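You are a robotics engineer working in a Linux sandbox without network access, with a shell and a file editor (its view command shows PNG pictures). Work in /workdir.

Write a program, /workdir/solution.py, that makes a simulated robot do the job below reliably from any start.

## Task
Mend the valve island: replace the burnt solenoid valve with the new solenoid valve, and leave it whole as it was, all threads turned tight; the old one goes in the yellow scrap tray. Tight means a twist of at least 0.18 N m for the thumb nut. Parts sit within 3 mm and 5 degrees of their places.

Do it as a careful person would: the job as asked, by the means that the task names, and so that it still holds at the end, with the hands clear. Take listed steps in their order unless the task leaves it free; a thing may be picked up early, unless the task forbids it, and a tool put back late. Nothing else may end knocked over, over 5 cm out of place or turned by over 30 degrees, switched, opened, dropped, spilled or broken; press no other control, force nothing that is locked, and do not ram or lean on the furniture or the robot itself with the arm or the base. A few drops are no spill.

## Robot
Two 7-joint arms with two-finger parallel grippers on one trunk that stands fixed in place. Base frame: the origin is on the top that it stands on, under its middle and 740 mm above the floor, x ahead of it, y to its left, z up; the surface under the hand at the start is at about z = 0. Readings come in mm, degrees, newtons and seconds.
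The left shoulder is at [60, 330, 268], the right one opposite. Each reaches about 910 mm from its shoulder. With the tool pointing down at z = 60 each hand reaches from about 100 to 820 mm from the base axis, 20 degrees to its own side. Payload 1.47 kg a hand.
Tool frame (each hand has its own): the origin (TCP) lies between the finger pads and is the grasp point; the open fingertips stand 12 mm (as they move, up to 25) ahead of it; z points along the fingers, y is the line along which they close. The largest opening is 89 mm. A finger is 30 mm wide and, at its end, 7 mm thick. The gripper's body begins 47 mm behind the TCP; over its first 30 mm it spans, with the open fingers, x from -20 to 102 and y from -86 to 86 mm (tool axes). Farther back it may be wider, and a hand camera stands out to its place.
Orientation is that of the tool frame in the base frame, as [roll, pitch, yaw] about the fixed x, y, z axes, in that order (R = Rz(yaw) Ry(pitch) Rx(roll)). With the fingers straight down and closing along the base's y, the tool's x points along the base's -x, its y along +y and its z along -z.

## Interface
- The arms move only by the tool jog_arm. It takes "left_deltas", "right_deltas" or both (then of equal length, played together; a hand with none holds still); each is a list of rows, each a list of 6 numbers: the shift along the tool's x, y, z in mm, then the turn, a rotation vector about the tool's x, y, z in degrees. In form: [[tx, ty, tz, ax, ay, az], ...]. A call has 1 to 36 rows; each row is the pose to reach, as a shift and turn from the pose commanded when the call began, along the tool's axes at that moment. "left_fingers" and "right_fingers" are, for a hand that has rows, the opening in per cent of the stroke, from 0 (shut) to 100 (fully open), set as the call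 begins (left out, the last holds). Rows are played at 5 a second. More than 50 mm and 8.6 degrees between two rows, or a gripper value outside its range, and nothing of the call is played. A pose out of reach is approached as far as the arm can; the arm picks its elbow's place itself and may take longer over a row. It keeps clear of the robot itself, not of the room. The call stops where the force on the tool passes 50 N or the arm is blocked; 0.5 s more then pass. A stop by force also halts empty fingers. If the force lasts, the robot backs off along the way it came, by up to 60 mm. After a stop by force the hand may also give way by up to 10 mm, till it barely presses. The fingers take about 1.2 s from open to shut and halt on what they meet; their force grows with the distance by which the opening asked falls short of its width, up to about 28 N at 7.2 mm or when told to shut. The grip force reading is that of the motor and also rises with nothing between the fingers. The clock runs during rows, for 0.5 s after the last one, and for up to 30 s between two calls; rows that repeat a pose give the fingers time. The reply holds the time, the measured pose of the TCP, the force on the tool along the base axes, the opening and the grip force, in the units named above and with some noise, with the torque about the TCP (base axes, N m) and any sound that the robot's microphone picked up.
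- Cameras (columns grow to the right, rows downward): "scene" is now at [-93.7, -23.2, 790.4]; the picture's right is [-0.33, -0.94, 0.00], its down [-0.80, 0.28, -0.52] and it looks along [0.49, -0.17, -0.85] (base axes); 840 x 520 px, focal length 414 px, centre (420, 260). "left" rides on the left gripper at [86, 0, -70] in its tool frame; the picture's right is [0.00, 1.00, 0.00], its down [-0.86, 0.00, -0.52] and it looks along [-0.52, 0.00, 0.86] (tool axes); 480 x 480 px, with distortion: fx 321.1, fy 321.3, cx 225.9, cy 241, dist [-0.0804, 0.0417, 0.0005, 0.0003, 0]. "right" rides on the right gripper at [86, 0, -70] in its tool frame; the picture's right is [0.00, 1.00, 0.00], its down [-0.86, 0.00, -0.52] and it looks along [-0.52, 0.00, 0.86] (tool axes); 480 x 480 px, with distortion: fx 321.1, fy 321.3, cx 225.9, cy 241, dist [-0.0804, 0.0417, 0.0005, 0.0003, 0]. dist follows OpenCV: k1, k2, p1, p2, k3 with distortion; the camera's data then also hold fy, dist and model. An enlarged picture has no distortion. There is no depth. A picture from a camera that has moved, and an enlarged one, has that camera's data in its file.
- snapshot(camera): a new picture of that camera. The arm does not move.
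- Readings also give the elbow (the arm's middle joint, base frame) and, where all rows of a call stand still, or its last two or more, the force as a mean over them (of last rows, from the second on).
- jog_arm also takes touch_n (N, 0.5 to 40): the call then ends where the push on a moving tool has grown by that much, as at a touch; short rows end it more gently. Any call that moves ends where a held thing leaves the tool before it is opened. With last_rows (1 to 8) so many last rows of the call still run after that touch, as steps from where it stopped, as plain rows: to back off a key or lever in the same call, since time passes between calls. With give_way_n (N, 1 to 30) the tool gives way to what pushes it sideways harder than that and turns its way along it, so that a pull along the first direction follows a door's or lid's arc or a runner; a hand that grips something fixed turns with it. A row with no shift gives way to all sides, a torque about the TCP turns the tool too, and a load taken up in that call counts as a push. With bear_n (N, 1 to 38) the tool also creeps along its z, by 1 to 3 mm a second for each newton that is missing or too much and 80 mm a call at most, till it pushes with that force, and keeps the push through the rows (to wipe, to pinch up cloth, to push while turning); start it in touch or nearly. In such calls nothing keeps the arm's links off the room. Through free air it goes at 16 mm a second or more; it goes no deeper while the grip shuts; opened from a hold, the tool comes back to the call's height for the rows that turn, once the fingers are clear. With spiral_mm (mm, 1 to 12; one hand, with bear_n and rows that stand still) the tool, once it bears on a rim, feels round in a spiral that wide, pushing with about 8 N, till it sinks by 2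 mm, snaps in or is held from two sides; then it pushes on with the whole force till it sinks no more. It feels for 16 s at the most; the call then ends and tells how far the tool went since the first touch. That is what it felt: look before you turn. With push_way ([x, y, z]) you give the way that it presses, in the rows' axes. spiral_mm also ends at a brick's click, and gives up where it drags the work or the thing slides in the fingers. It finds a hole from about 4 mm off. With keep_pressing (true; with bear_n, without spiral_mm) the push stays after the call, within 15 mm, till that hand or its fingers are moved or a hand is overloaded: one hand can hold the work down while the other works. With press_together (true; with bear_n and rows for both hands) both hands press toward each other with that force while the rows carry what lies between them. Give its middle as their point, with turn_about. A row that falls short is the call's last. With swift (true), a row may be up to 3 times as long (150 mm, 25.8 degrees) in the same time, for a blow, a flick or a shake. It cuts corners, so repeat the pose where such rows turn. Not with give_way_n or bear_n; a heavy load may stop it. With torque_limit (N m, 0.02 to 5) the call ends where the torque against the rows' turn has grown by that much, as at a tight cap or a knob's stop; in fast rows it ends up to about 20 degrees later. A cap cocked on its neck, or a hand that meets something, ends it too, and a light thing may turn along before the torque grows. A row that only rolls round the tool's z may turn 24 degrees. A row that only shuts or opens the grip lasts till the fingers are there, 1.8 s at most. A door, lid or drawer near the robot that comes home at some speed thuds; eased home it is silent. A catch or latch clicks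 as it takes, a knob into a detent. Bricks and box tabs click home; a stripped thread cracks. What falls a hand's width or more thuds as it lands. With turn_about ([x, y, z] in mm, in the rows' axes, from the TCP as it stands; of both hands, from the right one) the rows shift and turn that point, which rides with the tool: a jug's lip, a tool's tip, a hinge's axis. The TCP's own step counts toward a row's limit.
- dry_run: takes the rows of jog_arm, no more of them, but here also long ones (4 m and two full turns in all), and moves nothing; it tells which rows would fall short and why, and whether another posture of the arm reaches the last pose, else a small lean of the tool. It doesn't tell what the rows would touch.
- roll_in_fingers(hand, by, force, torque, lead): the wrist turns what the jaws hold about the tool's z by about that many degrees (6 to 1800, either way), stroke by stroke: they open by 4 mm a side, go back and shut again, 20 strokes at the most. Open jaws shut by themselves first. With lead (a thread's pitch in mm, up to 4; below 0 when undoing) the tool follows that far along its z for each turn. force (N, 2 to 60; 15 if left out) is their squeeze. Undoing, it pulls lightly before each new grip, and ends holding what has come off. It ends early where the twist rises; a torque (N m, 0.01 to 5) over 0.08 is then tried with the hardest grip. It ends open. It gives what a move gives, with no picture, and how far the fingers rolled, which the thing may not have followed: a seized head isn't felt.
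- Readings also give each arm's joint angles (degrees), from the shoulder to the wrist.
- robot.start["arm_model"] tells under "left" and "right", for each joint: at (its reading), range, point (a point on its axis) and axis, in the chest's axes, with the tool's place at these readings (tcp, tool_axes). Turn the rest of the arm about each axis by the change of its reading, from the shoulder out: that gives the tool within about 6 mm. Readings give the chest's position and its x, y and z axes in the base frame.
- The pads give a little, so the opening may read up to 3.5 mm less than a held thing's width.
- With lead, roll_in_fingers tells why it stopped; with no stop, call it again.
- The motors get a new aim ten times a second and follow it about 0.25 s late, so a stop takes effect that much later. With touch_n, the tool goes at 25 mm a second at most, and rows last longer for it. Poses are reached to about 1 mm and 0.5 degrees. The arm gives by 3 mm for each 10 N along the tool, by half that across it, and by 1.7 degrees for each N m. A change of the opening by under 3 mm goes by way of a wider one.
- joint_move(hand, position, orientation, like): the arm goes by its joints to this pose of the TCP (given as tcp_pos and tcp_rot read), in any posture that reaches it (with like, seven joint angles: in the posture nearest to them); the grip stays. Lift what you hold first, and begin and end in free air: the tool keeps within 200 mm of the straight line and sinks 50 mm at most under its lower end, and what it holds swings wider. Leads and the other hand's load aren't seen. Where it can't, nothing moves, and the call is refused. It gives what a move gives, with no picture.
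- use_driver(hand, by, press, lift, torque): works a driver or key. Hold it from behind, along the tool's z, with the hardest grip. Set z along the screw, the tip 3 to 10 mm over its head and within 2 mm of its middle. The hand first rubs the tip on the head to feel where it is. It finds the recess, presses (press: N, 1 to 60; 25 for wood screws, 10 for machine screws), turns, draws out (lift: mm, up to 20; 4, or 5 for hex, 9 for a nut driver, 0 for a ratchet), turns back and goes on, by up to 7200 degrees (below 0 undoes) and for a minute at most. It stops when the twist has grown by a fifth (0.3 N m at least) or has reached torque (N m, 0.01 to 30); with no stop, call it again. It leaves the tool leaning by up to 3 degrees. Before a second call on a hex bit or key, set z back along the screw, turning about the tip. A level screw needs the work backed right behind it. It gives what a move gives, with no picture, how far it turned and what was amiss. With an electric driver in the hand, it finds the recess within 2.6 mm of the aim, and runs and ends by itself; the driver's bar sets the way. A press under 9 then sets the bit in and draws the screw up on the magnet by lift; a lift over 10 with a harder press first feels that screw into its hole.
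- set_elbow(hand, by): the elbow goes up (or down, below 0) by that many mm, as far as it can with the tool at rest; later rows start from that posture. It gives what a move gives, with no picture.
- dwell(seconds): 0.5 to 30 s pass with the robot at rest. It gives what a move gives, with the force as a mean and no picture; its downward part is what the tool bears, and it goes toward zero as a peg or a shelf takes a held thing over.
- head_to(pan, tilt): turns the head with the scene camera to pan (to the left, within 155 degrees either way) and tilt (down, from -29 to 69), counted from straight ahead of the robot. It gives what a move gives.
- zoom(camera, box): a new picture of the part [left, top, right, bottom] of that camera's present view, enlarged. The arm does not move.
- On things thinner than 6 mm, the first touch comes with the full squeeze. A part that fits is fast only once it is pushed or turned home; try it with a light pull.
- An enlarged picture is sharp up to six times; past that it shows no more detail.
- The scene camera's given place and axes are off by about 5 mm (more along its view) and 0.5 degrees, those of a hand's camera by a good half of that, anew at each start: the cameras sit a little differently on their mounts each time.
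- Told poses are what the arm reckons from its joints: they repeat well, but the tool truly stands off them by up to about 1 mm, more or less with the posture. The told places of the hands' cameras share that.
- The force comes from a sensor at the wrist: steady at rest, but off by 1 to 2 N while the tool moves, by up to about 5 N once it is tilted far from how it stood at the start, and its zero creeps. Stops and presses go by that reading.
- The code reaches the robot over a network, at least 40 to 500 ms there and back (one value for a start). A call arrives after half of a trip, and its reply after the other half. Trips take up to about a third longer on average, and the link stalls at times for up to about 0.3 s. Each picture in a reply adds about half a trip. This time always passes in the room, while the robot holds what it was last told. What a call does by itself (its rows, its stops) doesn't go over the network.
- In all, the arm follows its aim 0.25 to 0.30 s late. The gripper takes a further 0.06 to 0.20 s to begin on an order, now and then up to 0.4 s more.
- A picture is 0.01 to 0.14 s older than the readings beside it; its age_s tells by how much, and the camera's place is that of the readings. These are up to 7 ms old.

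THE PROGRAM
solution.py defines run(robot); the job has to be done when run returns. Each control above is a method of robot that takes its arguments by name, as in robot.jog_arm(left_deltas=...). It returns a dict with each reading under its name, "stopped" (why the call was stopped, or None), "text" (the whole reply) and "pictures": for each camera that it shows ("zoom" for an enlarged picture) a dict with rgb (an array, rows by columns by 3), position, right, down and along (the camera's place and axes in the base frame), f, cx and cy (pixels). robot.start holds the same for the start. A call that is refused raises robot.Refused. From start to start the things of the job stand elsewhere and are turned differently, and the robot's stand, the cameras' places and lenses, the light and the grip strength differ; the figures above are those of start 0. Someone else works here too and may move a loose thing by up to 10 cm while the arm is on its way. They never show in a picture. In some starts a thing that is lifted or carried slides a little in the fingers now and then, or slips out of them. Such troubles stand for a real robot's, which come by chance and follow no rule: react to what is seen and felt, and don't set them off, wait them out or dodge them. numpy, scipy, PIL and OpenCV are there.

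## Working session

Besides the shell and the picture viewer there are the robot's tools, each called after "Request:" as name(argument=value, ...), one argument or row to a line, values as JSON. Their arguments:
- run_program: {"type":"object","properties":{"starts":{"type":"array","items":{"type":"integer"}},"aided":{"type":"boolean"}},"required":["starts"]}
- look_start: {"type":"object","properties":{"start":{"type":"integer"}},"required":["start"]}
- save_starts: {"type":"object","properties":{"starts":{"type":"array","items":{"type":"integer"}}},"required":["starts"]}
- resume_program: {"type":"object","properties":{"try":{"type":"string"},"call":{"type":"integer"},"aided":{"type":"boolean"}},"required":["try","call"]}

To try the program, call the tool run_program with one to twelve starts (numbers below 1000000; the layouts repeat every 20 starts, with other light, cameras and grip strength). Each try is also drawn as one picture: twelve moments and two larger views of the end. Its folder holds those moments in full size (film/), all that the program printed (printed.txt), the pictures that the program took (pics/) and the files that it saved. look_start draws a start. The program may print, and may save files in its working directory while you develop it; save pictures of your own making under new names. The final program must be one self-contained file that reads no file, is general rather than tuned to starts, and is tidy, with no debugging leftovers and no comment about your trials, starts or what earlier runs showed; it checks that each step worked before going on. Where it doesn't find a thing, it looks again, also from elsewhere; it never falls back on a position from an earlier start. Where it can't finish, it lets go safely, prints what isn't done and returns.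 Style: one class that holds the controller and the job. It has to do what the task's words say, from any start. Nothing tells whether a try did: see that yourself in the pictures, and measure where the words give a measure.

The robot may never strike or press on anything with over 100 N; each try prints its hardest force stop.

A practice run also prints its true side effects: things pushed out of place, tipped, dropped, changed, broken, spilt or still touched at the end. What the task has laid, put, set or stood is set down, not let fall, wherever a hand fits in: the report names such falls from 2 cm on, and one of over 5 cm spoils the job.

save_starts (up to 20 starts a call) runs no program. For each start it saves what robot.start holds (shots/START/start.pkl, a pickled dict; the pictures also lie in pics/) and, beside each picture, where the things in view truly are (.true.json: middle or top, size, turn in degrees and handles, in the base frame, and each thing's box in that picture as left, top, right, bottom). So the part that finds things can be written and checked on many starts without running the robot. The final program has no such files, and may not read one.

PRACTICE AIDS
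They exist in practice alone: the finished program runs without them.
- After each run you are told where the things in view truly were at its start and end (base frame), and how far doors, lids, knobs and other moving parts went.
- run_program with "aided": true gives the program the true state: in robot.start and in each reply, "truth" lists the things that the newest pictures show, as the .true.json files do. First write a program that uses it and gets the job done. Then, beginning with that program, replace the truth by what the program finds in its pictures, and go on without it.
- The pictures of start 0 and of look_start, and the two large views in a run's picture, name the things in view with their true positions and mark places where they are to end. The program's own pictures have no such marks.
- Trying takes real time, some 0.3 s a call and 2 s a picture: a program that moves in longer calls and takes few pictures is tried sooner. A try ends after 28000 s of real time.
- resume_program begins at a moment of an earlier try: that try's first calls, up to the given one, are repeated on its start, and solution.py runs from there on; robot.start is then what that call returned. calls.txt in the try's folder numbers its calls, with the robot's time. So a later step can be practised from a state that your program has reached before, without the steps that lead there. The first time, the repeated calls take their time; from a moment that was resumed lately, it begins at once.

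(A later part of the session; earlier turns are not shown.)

View /workdir/tmp/a.png

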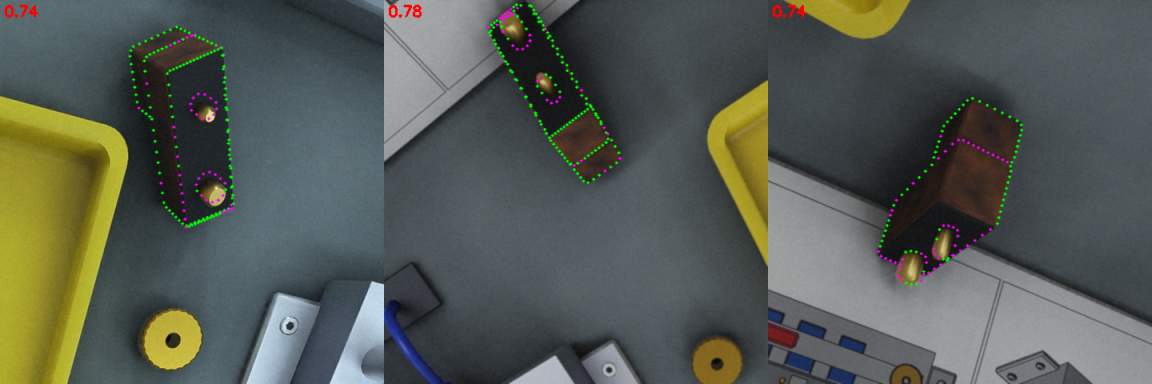

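```bash
cd /workdir; wc -l src/*.py; cat build.sh; cat src/a_head.py
```

```text
  240 src/a_head.py
  217 src/b_motion.py
  244 src/c_vision.py
  320 src/d_find.py
  530 src/e_job.py
  133 src/z_dev.py
 1684 total
#!/bin/bash
# build.sh | build.sh dev [expfile] | build.sh resume RUN STEP [expfile]
cd /workdir
cat src/[a-y]_*.py > solution.py
if [ "$1" = dev ]; then cat src/z_dev.py $2 >> solution.py; fi
if [ "$1" = resume ]; then cat src/z_dev.py $4 >> solution.py
python3 -c "
import base64,zlib
print('RESUME = (%r, $3)' % base64.b64encode(zlib.compress(open('runs/$2/state$3.pkl','rb').read())).decode())" >> solution.py; grep "^STEP $3 " runs/$2/log.txt; fi
python3 -m py_compile solution.py && rm -rf __pycache__; wc -l solution.py
"""Mend the valve island: swap the burnt solenoid valve for the new one.

Lengths are in mm, angles in degrees, and poses are 4 x 4 matrices in the base frame.
The island's frame lies on the table under the middle of the clamp bar, with x from
valve A to valve E and y toward the contact bridge. A part's frame lies under its foot.
"""
import heapq
import itertools

import cv2
import numpy as np
from scipy.optimize import least_squares
from scipy.spatial.transform import Rotation

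inv = np.linalg.inv
norm = np.linalg.norm


def frame(x=0.0, y=0.0, z=0.0, rx=0.0, ry=0.0, rz=0.0):
    """The pose made of a shift and a rotation vector."""
    pose = np.eye(4)
    pose[:3, :3] = cv2.Rodrigues(np.radians([rx, ry, rz], dtype=float))[0]
    pose[:3, 3] = x, y, z
    return pose


def unframe(pose):
    return np.r_[pose[:3, 3], Rotation.from_matrix(pose[:3, :3]).as_rotvec(degrees=True)]


def apply(pose, points):
    return np.asarray(points, float) @ pose[:3, :3].T + pose[:3, 3]


def raised(pose, by):
    return frame(z=by) @ pose


def backed(tool, by):
    """A tool's pose drawn upward in the plane of its fingers."""
    way = [0, 0, 1] - tool[:3, 1] * tool[2, 1]
    return frame(*by * way / norm(way)) @ tool


def tilt(pose):
    return np.degrees(np.arccos(np.clip(pose[2, 2], -1, 1)))


def wrap(angle):
    return (angle + 180.0) % 360.0 - 180.0


def bearing(vector):
    return np.degrees(np.arctan2(vector[1], vector[0]))


def block(low, high, bevel=0.0):
    """The corners of a box with bevelled edges."""
    low, high = np.array(low, float), np.array(high, float)
    signs = np.array(list(itertools.product((-1, 1), repeat=3)))
    halves = [(high - low) / 2 - bevel * (1 - axis) for axis in np.eye(3)]
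    return np.unique(np.vstack([(low + high) / 2 + signs * half for half in halves]), axis=0)


def drum(x, y, *rings):
    """The points of upright circles, each given as (radius, height)."""
    turn = np.linspace(0, 2 * np.pi, 24, endpoint=False)
    return np.vstack([np.c_[x + r * np.cos(turn), y + r * np.sin(turn), 0 * turn + z] for r, z in rings])


def moved(shape, pose):
    return [(hue, apply(pose, points), solid) for hue, points, solid in shape]


def corners(shape):
    return np.vstack([points for _, points, _ in shape])


def landed(shape, pose):
    """A shape's pose let down onto the table."""
    return raised(pose, -apply(pose, corners(shape))[:, 2].min())


def beads(start, end, radius, count=5):
    """A row of spheres, each as (x, y, z, radius)."""
    return np.c_[np.linspace(start, end, count), np.full(count, radius)]


def lowest(pose, spheres):
    return (apply(pose, spheres[:, :3])[:, 2] - spheres[:, 3]).min()


def tip_reach(opening):
    """How far the fingertips stand ahead of the TCP."""
    return np.interp(opening, (0, 20, 40, 62, 89), (24.6, 25.2, 24.0, 20.4, 12.4))


def gripper(opening):
    """Spheres that cover a hand and its camera, in the tool's frame."""
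    half, tip = opening / 2, tip_reach(opening)
    finger = np.array([(15, half, tip, 0), (15, half + 7, tip, 0), (10, half + 3, tip - 5, 5), (7, half + 6, tip - 22, 9)])
    knuckles = [(0, half + 16, tip - 42, 13), (0, half + 14, -35, 16), (0, half + 22, -62, 22)]
    side = np.vstack([finger, finger * [-1, 1, 1, 1], knuckles, (78, 22, -72, 26)])
    return np.vstack([side, side * [1, -1, 1, 1], beads((0, 0, -105), (0, 0, -250), 52, 4)])


# A shape is a list of convex marks, its body first: (what sets it off from its surround, its points, is it solid).
YELLOW, RED, BLUE, LIGHT, DARK, ANY = range(6)
SLOTS = {"valve A": -64, "valve B": -32, "valve C": 0, "valve D": 32, "valve E": 64}
NUTS = ("nut at A", "nut at E")
VALVES = ("new valve", "burnt valve")
LONG = ("bridge", "bar")


def valve_shape(body_hue, coil_hue):
    return [(body_hue, block((-10, -28, 9.5), (10, 28, 33), 1.5), True),
            (coil_hue, block((-10, 6, 33), (10, 28, 49), 1.5), True),
            (LIGHT, block((-5.6, 13, 49.2), (-2.4, 21, 49.2)), False),
            (LIGHT, block((2.4, 13, 49.2), (5.6, 21, 49.2)), False),
            (YELLOW, drum(0, -14, (4, 1), (4, 9), (3, 0)), True),
            (YELLOW, drum(0, 14, (3, 1), (3, 9), (2, 0)), True)]


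NUT = [(YELLOW, drum(0, 0, (11.6, 4), (12.6, 5), (12.6, 14), (11.6, 15)), True),
       (DARK, drum(0, 0, (3.2, 15)), False),
       (ANY, drum(0, 0, (7, 0), (7, 4)), True),
       (DARK, drum(0, 0, (3.2, 0)), False)]
SHAPES = {
    "bridge": [(ANY, block((-96, -10, 10), (96, 10, 28), 2), True),
               (YELLOW, drum(-88, 0, (3, 1), (3, 10), (2, 0)), True),
               (YELLOW, drum(88, 0, (2, 1), (2, 10), (1.2, 0)), True)]
              + [(YELLOW, drum(x + 7, 0, (2, 28.2)), False) for x in SLOTS.values()]
              + [(LIGHT, block((x - 10, -6, 28), (x + 2, 6, 28)), False) for x in SLOTS.values()],
    "bar": [(ANY, block((-124, -8, 0), (124, 8, 6), 0.6), True),
            (RED, block((-25, -6, 6), (25, 6, 22), 2.5), True)]
           + [(DARK, drum(x, 0, (3.5, 5.5)), False) for x in (-112, 112)],
    NUTS[0]: NUT,
    NUTS[1]: NUT,
    "new valve": valve_shape(BLUE, DARK),
    "burnt valve": valve_shape(RED, ANY),
    "tray": [(YELLOW, np.vstack([drum(x, y, (10, 30), (4, 0)) for x in (-58.5, 58.5) for y in (-68.5, 68.5)]), True)],
    "leaflet": [(LIGHT, block((-210, 0, 0), (210, 2, 310)), True)],
}
HOMES = {"bridge": frame(0, 29, 64), "bar": frame(0, 0, 58), NUTS[0]: frame(-112, 0, 64), NUTS[1]: frame(112, 0, 64),
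         **{name: frame(x, 12, 25) for name, x in SLOTS.items()}}
SHAPES["island"] = (moved(SHAPES["bridge"], HOMES["bridge"]) + moved(SHAPES["bar"][1:2], HOMES["bar"])
                    + moved(NUT[:2], HOMES[NUTS[0]]) + moved(NUT[:2], HOMES[NUTS[1]]))
SHAPES["valve row"] = [mark for name in SLOTS for mark in moved(valve_shape(ANY, ANY)[:4], HOMES[name])]

UPTURNED_VALVE = [*valve_shape(ANY, ANY)[:2], *valve_shape(ANY, ANY)[4:], (DARK, block((-9.5, -27.5, 9), (9.5, 27.5, 9)), False)]

# The boxes that a thing fills, each as its lowest and its highest corner.
SOLIDS = {name: np.array([(points.min(0), points.max(0)) for _, points, solid in shape if solid])
          for name, shape in SHAPES.items()}
SOLIDS.update(dict.fromkeys(SLOTS, SOLIDS["new valve"]))
SOLIDS["tray"] = np.array([((-69, -79, 0), (69, 79, 4)), ((-69, -79, 0), (-58, 79, 30)), ((58, -79, 0), (69, 79, 30)),
                           ((-69, -79, 0), (69, -68, 30)), ((-69, 68, 0), (69, 79, 30))])
SOLIDS["manifold"] = np.array([((-130, -26, 0), (130, 54, 34)), ((-150, -16, 0), (150, 44, 4)), ((-69, 54, 0), (69, 112, 26)),
                               ((-95, 20, 34), (-81, 38, 74)), ((-116, -4, 34), (-108, 4, 78)),
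                               ((81, 20, 34), (95, 38, 74)), ((108, -4, 34), (116, 4, 78))])
SOLIDS["holder"] = np.array([((-300, -23, 0), (-240, 67, 16))])    # in the island's frame
LEVELS = (0, 34, 60, 74)    # the heights on which a fallen part may come to rest

# For each part: the TCP's height over its foot in the grip, its width between the fingers,
# and how far over its seat it first meets the island.
GRIPS = {"bridge": (38.5, 20, 10), "bar": (34.5, 12, 20),
         **dict.fromkeys(NUTS, (28, 25, 14)), **dict.fromkeys(VALVES, (39.5, 56, 9))}

# The ways in which each part can lie on the table, upright first.
FACES = [frame(rx=rx, ry=ry) for rx, ry in ((0, 0), (90, 0), (-90, 0), (180, 0), (0, 90), (0, -90))]
RESTS = {name: [landed(SHAPES[name], face) for face in faces]
         for names, faces in ((LONG, FACES[:4]), (NUTS, FACES + [frame(rx=42)]), (VALVES, FACES + [frame(rx=155)]))
         for name in names}


def aspect(shape, eye):
    """A shape as it looks from a place in its frame. From below, a valve's black sole hides most of its colour."""
    return UPTURNED_VALVE if eye[2] < -0.5 * norm(eye) and any(shape is SHAPES[name] for name in VALVES) else shape


def extent(name):
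    """Points over the box that a part fills."""
    low, high = SOLIDS[name][:, 0].min(0), SOLIDS[name][:, 1].max(0)
    return np.vstack([np.linspace((low[0], y, z), (high[0], y, z), 21)
                      for y in np.linspace(low[1], high[1], 3) for z in (low[2], high[2])])


def least_turned(name, pose, last):
    """The bar is alike from both ends and a nut is round: their x is taken to be as it last was, or level."""
    if name == "bar" and pose[:3, 0] @ last[:3, 0] < 0:
        return pose @ frame(rz=180)
    if name in NUTS:
        way = np.cross(pose[:3, 2], (0, 0, 1)) if abs(pose[2, 2]) < 0.9 else last[:3, 0]
        return pose @ frame(rz=bearing(way @ pose[:3, :3]))
    return pose


def lookalikes(name, pose):
    """The poses in which the bridge's row of lamps looks much as it does in this one."""
    steps = ((-32, 0), (32, 0), (-18, 180), (14, 180), (46, 180)) if name == "bridge" else ()
    return [pose @ frame(x, rz=turn) for x, turn in steps]


HANDS = ("left", "right")
OTHER = {"left": "right", "right": "left"}
DOWN = frame(rx=180)    # the tool pointing down, with its camera toward x
PADS = frame(z=18)      # the middle of a grip in the tool's frame
WRIST_TURN = 140        # how far the last joint is turned either way
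HOVER = 55              # how far over a grip the hand stands to look
TRAY_FLOOR = 4
TURNING_HEIGHT = 33     # of the TCP over a nut's seat while it turns the nut
PITCH = 1.0             # of the nuts' thread
THREAD = 5.7            # how far a nut rises before it is off its thread
TIGHT, FIRM = 0.25, 0.45    # the twists (N m) that a nut has to withstand, and that it is given at most
DOUBT = 5               # how far a hand's camera may sit from its told place
LIKELY = 0.45           # the share of a thing's outline that a picture has to show


class ValveIslandMender:
    """The controller and the job.

    A step that cannot be done raises RuntimeError. A part that gets away, and has to be looked for
    and taken anew, raises InterruptedError.
    """

    def __init__(self, robot):
        self.robot = robot
        self.reading = dict(robot.start)
        self.aim = {hand: self.tool(hand) for hand in HANDS}        # the commanded poses
        self.lenses, self.mount = {}, {}        # each camera's whole view, and its pose on what carries it
        for camera, picture in robot.start["pictures"].items():
            self.note_camera(camera, picture)
        self.hand = self.worker = HANDS[0]      # the hand now in use, and the one that works on the island
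        self.island = np.eye(4)
        self.lies = {}                          # the pose of each thing that is not in the hand
        self.homes = {}                         # the pose of each part in its seat
        self.held, self.width = None, 0.0
        self.grip = self.seems = np.eye(4)      # the held part's pose in the tool's frame, and how a picture showed it
        self.cells, self.bare = None, None      # a grid over the table, and where it was seen to be empty
```

```bash
cd /workdir; cat src/e_job.py
```

```text
    # ------------------------------------------------------------------ choosing a grip

    @staticmethod
    def upright_hold(name, turn, lean=0):
        """The tool's pose in a part's frame for its usual grip: turned about the upright, and leaning with the camera up."""
        return frame(z=GRIPS[name][0] - 14, rz=turn) @ frame(ry=-lean) @ frame(z=14) @ DOWN

    @staticmethod
    def spare_depth(tool, opening):
        """How far the tool may go on along its fingers before the hand is about to touch the table."""
        return (lowest(tool, gripper(opening)) - 1.5) / -tool[2, 2] if tool[2, 2] < -0.45 else -999.0

    @staticmethod
    def pinched(name, hold):
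        """From where to where a part reaches between the pads, with the fingertips at a pose in its frame."""
        pads = apply(hold, np.mgrid[-15:16:3, 0:1, -40:1:4].reshape(3, -1).T)[:, None]
        low, high, across = SOLIDS[name][:, 0], SOLIDS[name][:, 1], np.abs(hold[:3, 1]) > 0.5
        between = np.all((pads > low) & (pads < high) | across, axis=2).any(0)
        reach = (SOLIDS[name][between | (np.arange(len(low)) == 0)] - hold[:3, 3]) @ hold[:3, 1]
        return reach.min(), reach.max()

    def holds(self, name, pose):
        """Ways to hold a part that lies so: (cost, the tool's pose in the part's frame, width, is it the usual grip).

        The other grips cost the more, the less they bite and the more tipped they have to leave the part.
        """
        leans = (0, 8, -8, 15) if name in VALVES else (0,)
        for turn, lean in itertools.product(range(0, 360, 90 if name in NUTS else 180), leans):
            hold = self.upright_hold(name, turn, lean)
            if tilt(pose) < 35 and self.spare_depth(pose @ hold, GRIPS[name][1]) > -1:
                yield abs(lean) / 8, hold, GRIPS[name][1], True
        middle = frame(*SOLIDS[name][0].mean(0)) @ max(FACES, key=lambda face: (pose @ face)[2, 2])
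        offsets = [(x, 0) for x in (-55, 55, 0, -72, 72)] if name in LONG else [(0, x) for x in range(-9, 10, 3)]
        for turn, lean, (along, shift) in itertools.product(range(0, 360, 90), range(-30, 61, 15), offsets):
            tips = middle @ frame(rz=turn) @ frame(along, ry=-lean) @ frame(shift) @ DOWN
            low, high = self.pinched(name, tips @ frame(z=3))
            width = high - low
            hold = tips @ frame(y=(low + high) / 2, z=-tip_reach(width))
            for rest in sorted(RESTS[name], key=tilt) if width < 60 else []:
                most = min(10, self.spare_depth(pose @ hold, width), self.spare_depth(rest @ hold, width) + 5 * (name in LONG))
                for depth in np.arange(most, -3, -5):
                    cost = 10 + tilt(rest) / 4 - min(depth, 15 - abs(shift), 6) - depth / 10 + abs(lean) / 15
                    yield cost + 5 * (name in LONG and abs(along) != 55), hold @ frame(z=depth), width, False
                if most > -3:
                    break

    def grasps(self, name, hands, failed=()):
        """The ways in which these hands can take a loose part, best first, but none near a pose that has failed.

        Each is (hand, hold, width, how much wider to open, can the part be fitted as so held).
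        """
        pose, queue = self.lies[name], []
        for (cost, hold, width, usual), hand in itertools.product(self.holds(name, pose), hands):
            fit = usual and hand == self.worker and (
                name in NUTS or self.posture(hand, self.homes[name] @ hold) is not None)
            if not fit:
                cost += 15 + norm(pose[:3, 3] - self.base(hand)) / 100 + 5 * (hand != self.worker)
            queue.append((cost, len(queue), None, hand, hold, width, fit))
        heapq.heapify(queue)
        while queue:
            cost, index, room, hand, hold, width, fit = heapq.heappop(queue)
            if room is not None:
                yield hand, hold, width, 10 + min(room, 12), fit
            elif (all(norm(unframe(inv(tool) @ pose @ hold)) > 20 for tool in failed)
                  and (room := self.room_to_grip(hand, pose @ hold, width + 10, name)) > 0):
                heapq.heappush(queue, (cost + max(0, 12 - room), index, room, hand, hold, width, fit))

    # ------------------------------------------------------------------ handling

    def use(self, hand):
        """Go on with a hand; the one used till now is parked if it is the other."""
        if hand != self.hand:
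            self.park(self.hand)
            self.hand = hand

    def approach(self, name, failed):
        """Bring a hand over a loose part, for the best grip that it can get to. Returns that way to take it, or None."""
        for hand, hold, width, gap, fit in itertools.islice(self.grasps(name, HANDS, failed), 40):
            hover = backed(self.lies[name] @ hold, HOVER)
            if self.room_to_grip(hand, hover, 89, name) > 6:
                self.use(hand)
                if self.reach(hover):
                    return hold, width, gap, fit
        return None

    def nudge(self, name):
        """Draw a part out into the open, with the shut fingertips pressing lightly on top of it."""
        def openness(shift):
            points = apply(self.lies[name], extent(name)) + shift
            return min([norm(points[:, :2], axis=1).min() - 100]
                       + [self.gaps(points, other).min() for other in self.lies if other != name])

        shifts = [apply(frame(rz=turn), [length, 0, 0]) for turn in range(0, 360, 30) for length in (15, 30, 45)]
        shift = max(shifts, key=lambda shift: openness(shift) + openness(shift / 2))
        body = apply(self.lies[name], SHAPES[name][name == "bar"][1])
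        top = frame(*body[:, :2].mean(0) + 4 * shift[:2] / norm(shift), body[:, 2].max())
        tools = [(hand, top @ frame(rz=turn) @ frame(ry=-lean) @ frame(z=tip_reach(0)) @ DOWN)
                 for hand in (self.worker, OTHER[self.worker]) for lean in (0, -25, 25) for turn in range(0, 360, 30)]
        rooms = [min(10, *(self.room_to_grip(hand, frame(*way) @ tool, 0, name) for way in (0 * shift, shift)))
                 for hand, tool in tools]
        for room, (hand, tool) in sorted(zip(rooms, tools), key=lambda entry: -entry[0]):
            if room > 0:
                self.use(hand)
                self.fingers(0)
                if self.reach(backed(tool, HOVER)):
                    if self.feel(8 - HOVER, 3, 5) or self.feel(-16, 2):
                        self.play(self.line(frame(*shift) @ self.aim[hand], 3), bear_n=4)
                    self.move(backed(self.aim[hand], HOVER))
                    return self.fingers(89)
        raise RuntimeError(f"no hand can get at the {name}")

    def close_on(self, name, hold, width, gap):
        """From above, go down round a part and grip it. Tells whether it is held as meant."""
        grasp = self.lies[name] @ hold
        self.move(backed(grasp, HOVER), opening=width + gap)
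        self.feel(-HOVER, 6, 5)
        if self.tool()[2, 3] < grasp[2, 3] + 3:
            self.fingers(0)
            if abs(self.read("opening") - width) < 3.6:
                if self.note_held(name, width, grasp, hold):
                    del self.lies[name]
                    return True
                self.held = None
            self.fingers(width + gap)
        self.move(backed(grasp, HOVER))
        return False

    def note_held(self, name, width, grasp, hold):
        """The fingers centre a part, but along their faces it stays where it was. Tells whether a picture agrees."""
        offset = unframe(inv(self.tool()) @ grasp) * [1, 0, 1, 0, 1, 0]
        self.held, self.width = name, width
        self.grip = self.seems = frame(*offset) @ inv(hold)
        view, scale = self.look(name, self.tool() @ self.grip, 15), 1 if self.hand == self.worker else 4
        seems, score = self.sight(view, scale, self.grip)
        if score > LIKELY:
            self.seems = seems
        rivals = lookalikes(name, self.grip) if tilt(self.tool() @ self.grip) < 20 else []
        return score + 0.1 > max([LIKELY] + [self.sight(view, scale, rival)[1] for rival in rivals])

    def pick(self, name):
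        """Take a loose part up. Tells whether it can be fitted as it is held."""
        points, failed = corners(SHAPES[name]), []
        for _ in range(12):
            way = self.approach(name, failed)
            if way is None:
                self.nudge(name)
                failed.clear()
            else:
                believed, pose = self.lies[name], self.verify(name)
                if pose is not None:
                    self.lies[name] = pose
                    if norm(apply(pose, points) - apply(believed, points), axis=1).max() > 9:
                        continue
                    if self.close_on(name, *way[:3]):
                        self.move(backed(self.aim[self.hand], 25))
                        return way[3]
                failed.append(self.lies[name] @ way[0])
            self.search(name)
        raise RuntimeError(f"the {name} cannot be gripped")

    def sight(self, view, scale, start):
        """The held part's pose in the tool's frame as a view shows it, and how well, if it is so many mm off a start."""
        tool = self.tool()
        reaches = [reach for reach in (12, 8, 4, 2.5, 1.5, 0.8) if reach <= 3 * scale]
        pose, score = self.fit_pose([view], SHAPES[self.held], tool @ start, tool @ PADS,
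                                    np.array([0.5, 0.5, 1, 0, 0.8, 0]) * scale, reaches)
        shift = unframe(inv(tool @ PADS) @ pose @ inv(start) @ PADS) * [1, 0, 1, 0, 1, 0]
        return PADS @ frame(*shift) @ inv(PADS) @ start, score

    def regard(self):
        """Look at the held part, and allow for it if it has slid in the fingers."""
        view = self.look(self.held, self.tool() @ self.grip, 15)
        sights = [self.sight(view, scale, self.seems) for scale in (1, 4)]
        if max(score for _, score in sights) < LIKELY + 0.1:
            view = self.look(self.held, self.tool() @ frame(z=20) @ self.grip, 40)
            sights += [self.sight(view, 4, PADS @ frame(z=z, ry=ry) @ inv(PADS) @ self.seems)
                       for z in range(0, 41, 10) for ry in range(-45, 46, 15)]
        seems, score = max(sights, key=lambda sight: sight[1] + 0.1 * (sight is sights[0]))
        before, after = (apply(inv(self.mount[self.hand]) @ pose, corners(SHAPES[self.held])) for pose in (self.seems, seems))
        if score > LIKELY and np.median(norm(np.cross(before, after), axis=1) / norm(before, axis=1)) > 0.7:
            slide = seems @ inv(self.seems)
            self.grip, self.seems = slide @ self.grip, seems
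            if norm(unframe(inv(PADS) @ slide @ PADS)) > 10:
                raise InterruptedError(f"The {self.held} has slid far in the fingers.")

    def height_over(self, pose):
        return (self.tool() @ self.grip)[2, 3] - pose[2, 3]

    def release(self, gap, pose):
        """Open the fingers, and draw them up off the part, which lies at a pose."""
        name, self.held = self.held, None
        self.lies[name] = pose
        self.fingers(self.width + gap)
        self.move(backed(self.aim[self.hand], HOVER))

    def set_down(self, pose, leeway=8.0):
        """Lay the held part at a pose, by touch. Tells whether it could be reached, and was free within a leeway."""
        if not self.reach(raised(pose, 40) @ inv(self.grip)):
            return False
        self.regard()
        self.move(raised(pose, 40) @ inv(self.grip))
        if not (self.feel(-26, 5, 5) or self.feel(-24, 3)) or self.height_over(pose) > leeway:
            self.move(raised(self.aim[self.hand], 15))
            return False
        self.release(12, pose)
        return True

    def lower(self):
        """Let the held part down onto whatever is under it, ready to be let go. Returns its pose there."""
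        self.held = None
        self.feel(-self.tool()[2, 3], 4, 5)
        return self.tool() @ self.grip

    def best_rest(self):
        """The most upright way in which the part can be laid down as it is held."""
        return max(RESTS[self.held], key=lambda rest: min(self.spare_depth(rest @ inv(self.grip), self.width), -4) - tilt(rest) / 90)

    def bare_places(self, name):
        """Poses with enough bare table round them for a part, nearest first; a long part rather lies along the island."""
        free = self.bare.copy()
        for other in self.lies:
            free &= self.gaps(self.cells, other) > (35 if other == "new valve" else 5)
        length = np.ptp(corners(SHAPES[name]), axis=0).max()
        half = (np.array([length, 20 if name in LONG else length]) + 50) // 20 + 0.5
        around = np.mgrid[-15:16, -15:16].transpose(1, 2, 0)
        for turns in np.reshape((0, 180, 90, 270, 45, 225, 135, 315), (4 if name in LONG else 1, -1)):
            covered = np.all(np.abs(around @ frame(rz=turns[0])[:2, :2]) < half, axis=-1)
            roomy = cv2.erode(free.astype(np.uint8), covered.astype(np.uint8), borderValue=0) > 0
            places = self.cells[roomy & (norm(self.cells - self.base(self.worker), axis=-1) > 235)]
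            places = places[np.argsort(norm(places - self.tool()[:3, 3], axis=1))]
            for place, turn in itertools.product(places[::3], turns):
                yield frame(*place, rz=bearing(self.island[:3, 0]) + turn)

    def put_aside(self):
        """Lay the held part, as upright as may be, at the nearest place where the working hand can take it again."""
        name, rest = self.held, self.best_rest()
        holds = sorted(self.holds(name, rest), key=lambda hold: hold[0])[:2]
        tried = []
        for place in self.bare_places(name):
            pose = place @ rest
            if (len(tried) < 5 and all(norm((place - other)[:2, 3]) > 50 for other in tried)
                    and self.room_to_grip(self.hand, pose @ inv(self.grip), self.width + 14, name) > 18
                    and any(self.room_to_grip(self.worker, pose @ hold, width + 14, name) > 18 for _, hold, width, _ in holds)):
                if self.set_down(pose, 8 + 8 * len(tried)):
                    return
                tried.append(place)
        if name not in LONG or self.hand == self.worker:
            raise RuntimeError(f"there is no room for the {name}")
        self.hand_over()
        self.put_aside()

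    def pass_over(self):
        """Let the other hand take the part, toward one end, from the one that holds it still. Tells whether it has."""
        name, width, giver, taker = self.held, self.width, self.hand, OTHER[self.hand]
        holding = giver, width, self.grip, self.seems
        self.held, self.lies[name], self.hand = None, self.tool() @ self.grip, taker
        ends = (way[1:3] for way in self.grasps(name, [taker]) if abs(way[1][0, 3]) > 30)
        try:
            for hold, across in itertools.islice(ends, 3):
                if self.reach(backed(self.lies[name] @ hold, HOVER)) and self.close_on(name, hold, across, 26):
                    holding = taker, self.width, self.grip, self.seems
                    self.held, self.lies[name], self.hand = None, self.tool() @ self.grip, giver
                    away = -np.copysign(55, hold[0, 3]) * self.lies[name][:3, 0]
                    self.fingers(width + 26)
                    self.move(frame(*away) @ backed(self.aim[giver], HOVER))
                    break
            self.use(holding[0])
        finally:
            self.held, (self.hand, self.width, self.grip, self.seems) = name, holding
            del self.lies[name]
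        return self.hand == taker

    def hand_over(self):
        """Pass the held bridge or bar to the other hand, which rolls it a quarter turn toward upright if it is not so."""
        name, rest = self.held, self.best_rest()
        roll = np.degrees(np.arctan2(rest[2, 1], rest[2, 2]))
        yaws = np.array([0, 180, 30, 210, -30, 150]) + 90 * (abs(roll) < 45)
        for x, z, y, yaw in itertools.product((330, 260, 400), (130, 190), (0, -80, 80), yaws):
            pose = frame(x, y, z, rz=yaw) @ frame(rx=roll - np.clip(roll, -50, 50))
            tool = pose @ inv(self.grip)
            from_own_side = (apply(tool, [0, 0, -100])[1] - y) * self.base()[1] > 0
            if from_own_side and self.room(tool) > 30 and self.reach(tool):
                self.regard()
                if self.pass_over():
                    return
        raise RuntimeError(f"the {name} cannot be passed to the other hand")

    def rearrange(self):
        """Lay the held part down so that it can be gripped better, and see how it has come to lie."""
        name = self.held
        if name in LONG and tilt(self.best_rest()) > 45:
            self.hand_over()
        self.put_aside()
        self.search(name)

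    def recover(self, name, mishaps):
        """After so many mishaps in a row: lay the part aside if it is still held and comes free, else let it be.

        Then see how it lies, and the loose parts next to it, which it may have hit.
        """
        if self.held and mishaps < 3 and not self.feel(30, 15, 5):
            self.put_aside()
        else:
            if self.held:
                self.lies[name] = self.lower()
            self.fingers(min(89, max(self.width, self.read("opening")) + 7))
            self.feel(30, 15, 5)
        self.fingers(89)
        self.search(name)
        points = apply(self.lies[name], extent(name))
        for other in RESTS:
            if other != name and self.loose(other) and self.gaps(points, other).min() < 20:
                self.search(other)

    def carry(self, name, deliver):
        """Take a part and deliver it; if it gets away, find it and take it anew."""
        mishaps = 0
        for _ in range(16):
            try:
                if mishaps:
                    self.recover(name, mishaps)
                    mishaps = 0
                if self.seated(name, self.lies[name]):
                    self.unscrew(name) if name in NUTS else self.pull_out(name)
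                elif deliver == self.put_aside and np.allclose(self.lies[name][2], (0, 0, 1, 0), atol=0.01):
                    return
                elif not self.pick(name):
                    self.rearrange()
                    continue
                return deliver()
            except InterruptedError as trouble:
                print(trouble)
                mishaps += 1
        raise RuntimeError(f"the {name} cannot be carried")

    # ------------------------------------------------------------------ work on the island

    def grip_seated(self, name, turn):
        hold = self.upright_hold(name, turn)
        for _ in range(3):
            self.travel(raised(self.lies[name] @ hold, HOVER))
            if self.close_on(name, hold, GRIPS[name][1], 7):
                return
        raise RuntimeError(f"the {name} cannot be gripped in its seat")

    def pull_out(self, name):
        """Draw a part straight up out of its seat."""
        facing = bearing(self.lies[name][:3, 0]) - self.azimuth(self.lies[name])
        self.grip_seated(name, 0 if abs(wrap(facing)) < 90 else 180)
        if self.feel(GRIPS[name][2] + 12, 35, 5):
            raise RuntimeError(f"the {name} does not come out")
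        self.move(raised(self.aim[self.hand], max(0.0, 95 - self.height_over(self.island))))
        self.regard()

    def enter(self, home, rest, force):
        """Feel the held part into its seat and push it down to a height. Tells the force while it hung free."""
        entry = GRIPS[self.held][2]
        over = max(entry + 8, 96 - home[2, 3])
        self.travel(raised(home, over) @ inv(self.grip))
        for attempt in range(5):
            self.regard()
            self.move(raised(home, over) @ inv(self.grip))
            slack = self.read("ft_force")[2]
            if not self.feel(entry + 3 - over, 5, 5):
                self.feel(-entry - 5, 4)
            if attempt and abs(self.height_over(home) - entry) < 4:
                down = inv(self.aim[self.hand])[:3, :3] @ [0, 0, -1]
                self.play([self.aim[self.hand]] * 2, bear_n=8, spiral_mm=2 + attempt, push_way=down.tolist())
            if self.height_over(home) < entry + 2:
                self.feel(rest - self.height_over(home) - force / 2.5, force)
            if self.height_over(home) < rest + 3.5:
                return slack
            if self.feel(over - self.height_over(home), 20, 5):
                break
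        raise InterruptedError(f"The {self.held} does not go into its seat.")

    def leave_seated(self):
        """Let go of the part in its seat, and look whether it lies there."""
        name = self.held
        self.release(7, self.homes[name])
        pose = self.verify(name)
        if pose is not None and not self.seated(name, pose):
            self.lies[name] = pose
            raise InterruptedError(f"The {name} is not in its seat.")

    def plug_in(self):
        """Push the held valve or bridge home, and try it with a light pull."""
        name, home = self.held, self.homes[self.held]
        for force in (20, 26, 32):
            slack = self.enter(home, 0, force)
            seated = raised(self.aim[self.hand], self.tool()[2, 3] - self.aim[self.hand][2, 3])
            if any(self.weigh(raised(seated, by)) < slack - 3 for by in (1.2, 2.1, 3)):
                self.weigh(raised(seated, -2))
                return self.leave_seated()
        raise RuntimeError(f"the {name} does not snap home")

    def lay_bar(self):
        self.enter(self.homes["bar"], 0, 6)
        self.leave_seated()

    def scrap(self):
        """Set the held valve down in the middle of the tray."""
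        for _ in range(4):
            tray = self.lies["tray"]
            poses = [tray @ frame(z=TRAY_FLOOR, rz=turn) for turn in range(0, 360, 30)]
            pose = max(poses, key=lambda pose: min(15, self.room(raised(pose, 20) @ inv(self.grip))))
            self.travel(raised(pose, 100) @ inv(self.grip))
            seen, score = self.fit_flat([self.look("tray", tray, 30)], SHAPES["tray"], [tray], (20, 12, 6, 4))[0]
            if score < LIKELY:
                self.search("tray")
                continue
            self.lies["tray"] = seen
            if self.set_down(seen @ inv(tray) @ pose):
                return
        raise RuntimeError("the burnt valve cannot be set down in the tray")

    # ------------------------------------------------------------------ the thumb nuts

    def stroke_ends(self, name):
        """The least and the greatest heading for turning a nut at which opening fingers miss the post beside it."""
        azimuth = self.azimuth(self.homes[name])
        post = bearing(self.island[:3, :3] @ [-17 * np.sign(HOMES[name][0, 3]), 20, 0])
        return [next(azimuth + sense * turn for turn in range(WRIST_TURN - 4, 60, -2)
                     if not 32 < abs(wrap(2 * (azimuth + sense * turn + 90 - post))) < 94) for sense in (-1, 1)]

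    def roll(self, name, start, end, rise, step=23.0):
        """The tool's poses on a nut's axis from one heading to another, so far over the usual height."""
        place = self.homes[name][:3, 3] + [0, 0, TURNING_HEIGHT + rise]
        return [frame(*place, rz=heading) @ DOWN for heading in np.linspace(start, end, int(abs(end - start) / step) + 2)]

    def heading(self, name):
        azimuth = self.azimuth(self.homes[name])
        return azimuth + wrap(bearing(self.aim[self.hand][:3, 0]) - azimuth)

    def wind_back(self, name, end, rise=0.0):
        """Open the fingers and turn the wrist to a heading, high enough to pass the post."""
        rows = self.roll(name, self.heading(name), end, max(rise, 3.5)) + self.roll(name, end, end, rise)[:1]
        if not self.play([self.aim[self.hand]] + rows, GRIPS[name][1] + 7):
            raise InterruptedError("The hand met something on its way.")

    def stroke(self, name, start, end, rise, step, limit):
        """Take a fresh grip on a nut and turn it. Tells whether the twist rose to the limit."""
        self.wind_back(name, start)
        stopped = not self.play([self.aim[self.hand]] + self.roll(name, start, end, rise, step), 0, torque_limit=limit)
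        if abs(self.read("opening") - GRIPS[name][1]) > 3.6:
            raise InterruptedError(f"The {name} is not between the fingers.")
        return stopped

    def unscrew(self, name):
        """Turn a nut off, stroke by stroke, till a light pull lifts it."""
        low, high = self.stroke_ends(name)
        lead, risen = PITCH * (high - low) / 360, (self.lies[name] - self.homes[name])[2, 3]
        self.grip_seated(name, low - bearing(self.lies[name][:3, 0]))
        self.held, self.lies[name] = None, self.homes[name]
        self.wind_back(name, low)
        slack = self.weigh(self.aim[self.hand])
        for _ in range(18):
            if self.stroke(name, low, high, lead, 23, 1.5):
                raise RuntimeError(f"the {name} does not turn")
            risen += lead
            if risen > THREAD and self.weigh(raised(self.aim[self.hand], 3)) > slack - 3 and not self.feel(16, 8, 4):
                del self.lies[name]
                self.note_held(name, GRIPS[name][1], self.tool(), self.upright_hold(name, 0))
                self.move(raised(self.aim[self.hand], 12))
                return
        raise RuntimeError(f"the {name} does not come off")

    def screw_on(self):
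        """Set the held nut on its stud and turn it down till it is tight.

        A stroke ends at the first peak of the twist, so the firm one is given several times.
        """
        name, home = self.held, self.homes[self.held]
        low, high = self.stroke_ends(name)
        self.enter(frame(*home[:3, 3], rz=high - bearing(inv(self.grip)[:3, 0])), THREAD, 6)
        self.held, self.lies[name], sunk = None, home, 0.0
        for _ in range(20):
            stopped = self.stroke(name, high, low, -0.7 if sunk else -1.5, 23, 0.1)
            sunk += PITCH * (high - self.heading(name)) / 360
            if stopped and self.stroke(name, high, high - 60, 0, 3, TIGHT):
                if sunk < THREAD - 2:
                    raise InterruptedError(f"The {name} jams before it is down.")
                for _ in range(3):
                    self.stroke(name, high, high - 60, 0, 3, FIRM)
                return self.wind_back(name, self.heading(name), HOVER / 2)
        raise RuntimeError(f"the {name} does not get tight")

    # ------------------------------------------------------------------ the job

    def let_go(self):
        """Set down what is held, at a bare place or else where the hand is, and draw the open hand up."""
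        try:
            if self.held:
                self.put_aside()
        except Exception as trouble:
            print(trouble)
        if self.held:
            self.lower()
        self.fingers(min(89.0, self.read("opening") + 8))
        self.play(self.line(raised(self.aim[self.hand], max(0.0, 220 - self.aim[self.hand][2, 3]))))

    def steps(self):
        return [("look round", self.survey),
                ("take the contact bridge off", lambda: self.carry("bridge", self.put_aside)),
                ("take the nut at A off", lambda: self.carry(NUTS[0], self.put_aside)),
                ("take the nut at E off", lambda: self.carry(NUTS[1], self.put_aside)),
                ("take the clamp bar off", lambda: self.carry("bar", self.put_aside)),
                ("find the burnt valve", self.find_burnt_valve),
                ("put the burnt valve in the tray", lambda: self.carry("burnt valve", self.scrap)),
                ("plug the new valve in", lambda: self.carry("new valve", self.plug_in)),
                ("lay the clamp bar on", lambda: self.carry("bar", self.lay_bar)),
                ("tighten the nut at A", lambda: self.carry(NUTS[0], self.screw_on)),
                ("tighten the nut at E", lambda: self.carry(NUTS[1], self.screw_on)),
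                ("plug the contact bridge on", lambda: self.carry("bridge", self.plug_in))]

    def mend(self):
        steps = self.steps()
        for index, (words, step) in enumerate(steps):
            try:
                step()
            except Exception as trouble:
                print(f"Stopped: {str(trouble).rstrip('.')}. Not done: {'; '.join(words for words, _ in steps[index:])}.")
                break
            print("Done:", words)
        self.let_go()


def run(robot):
    ValveIslandMender(robot).mend()
```

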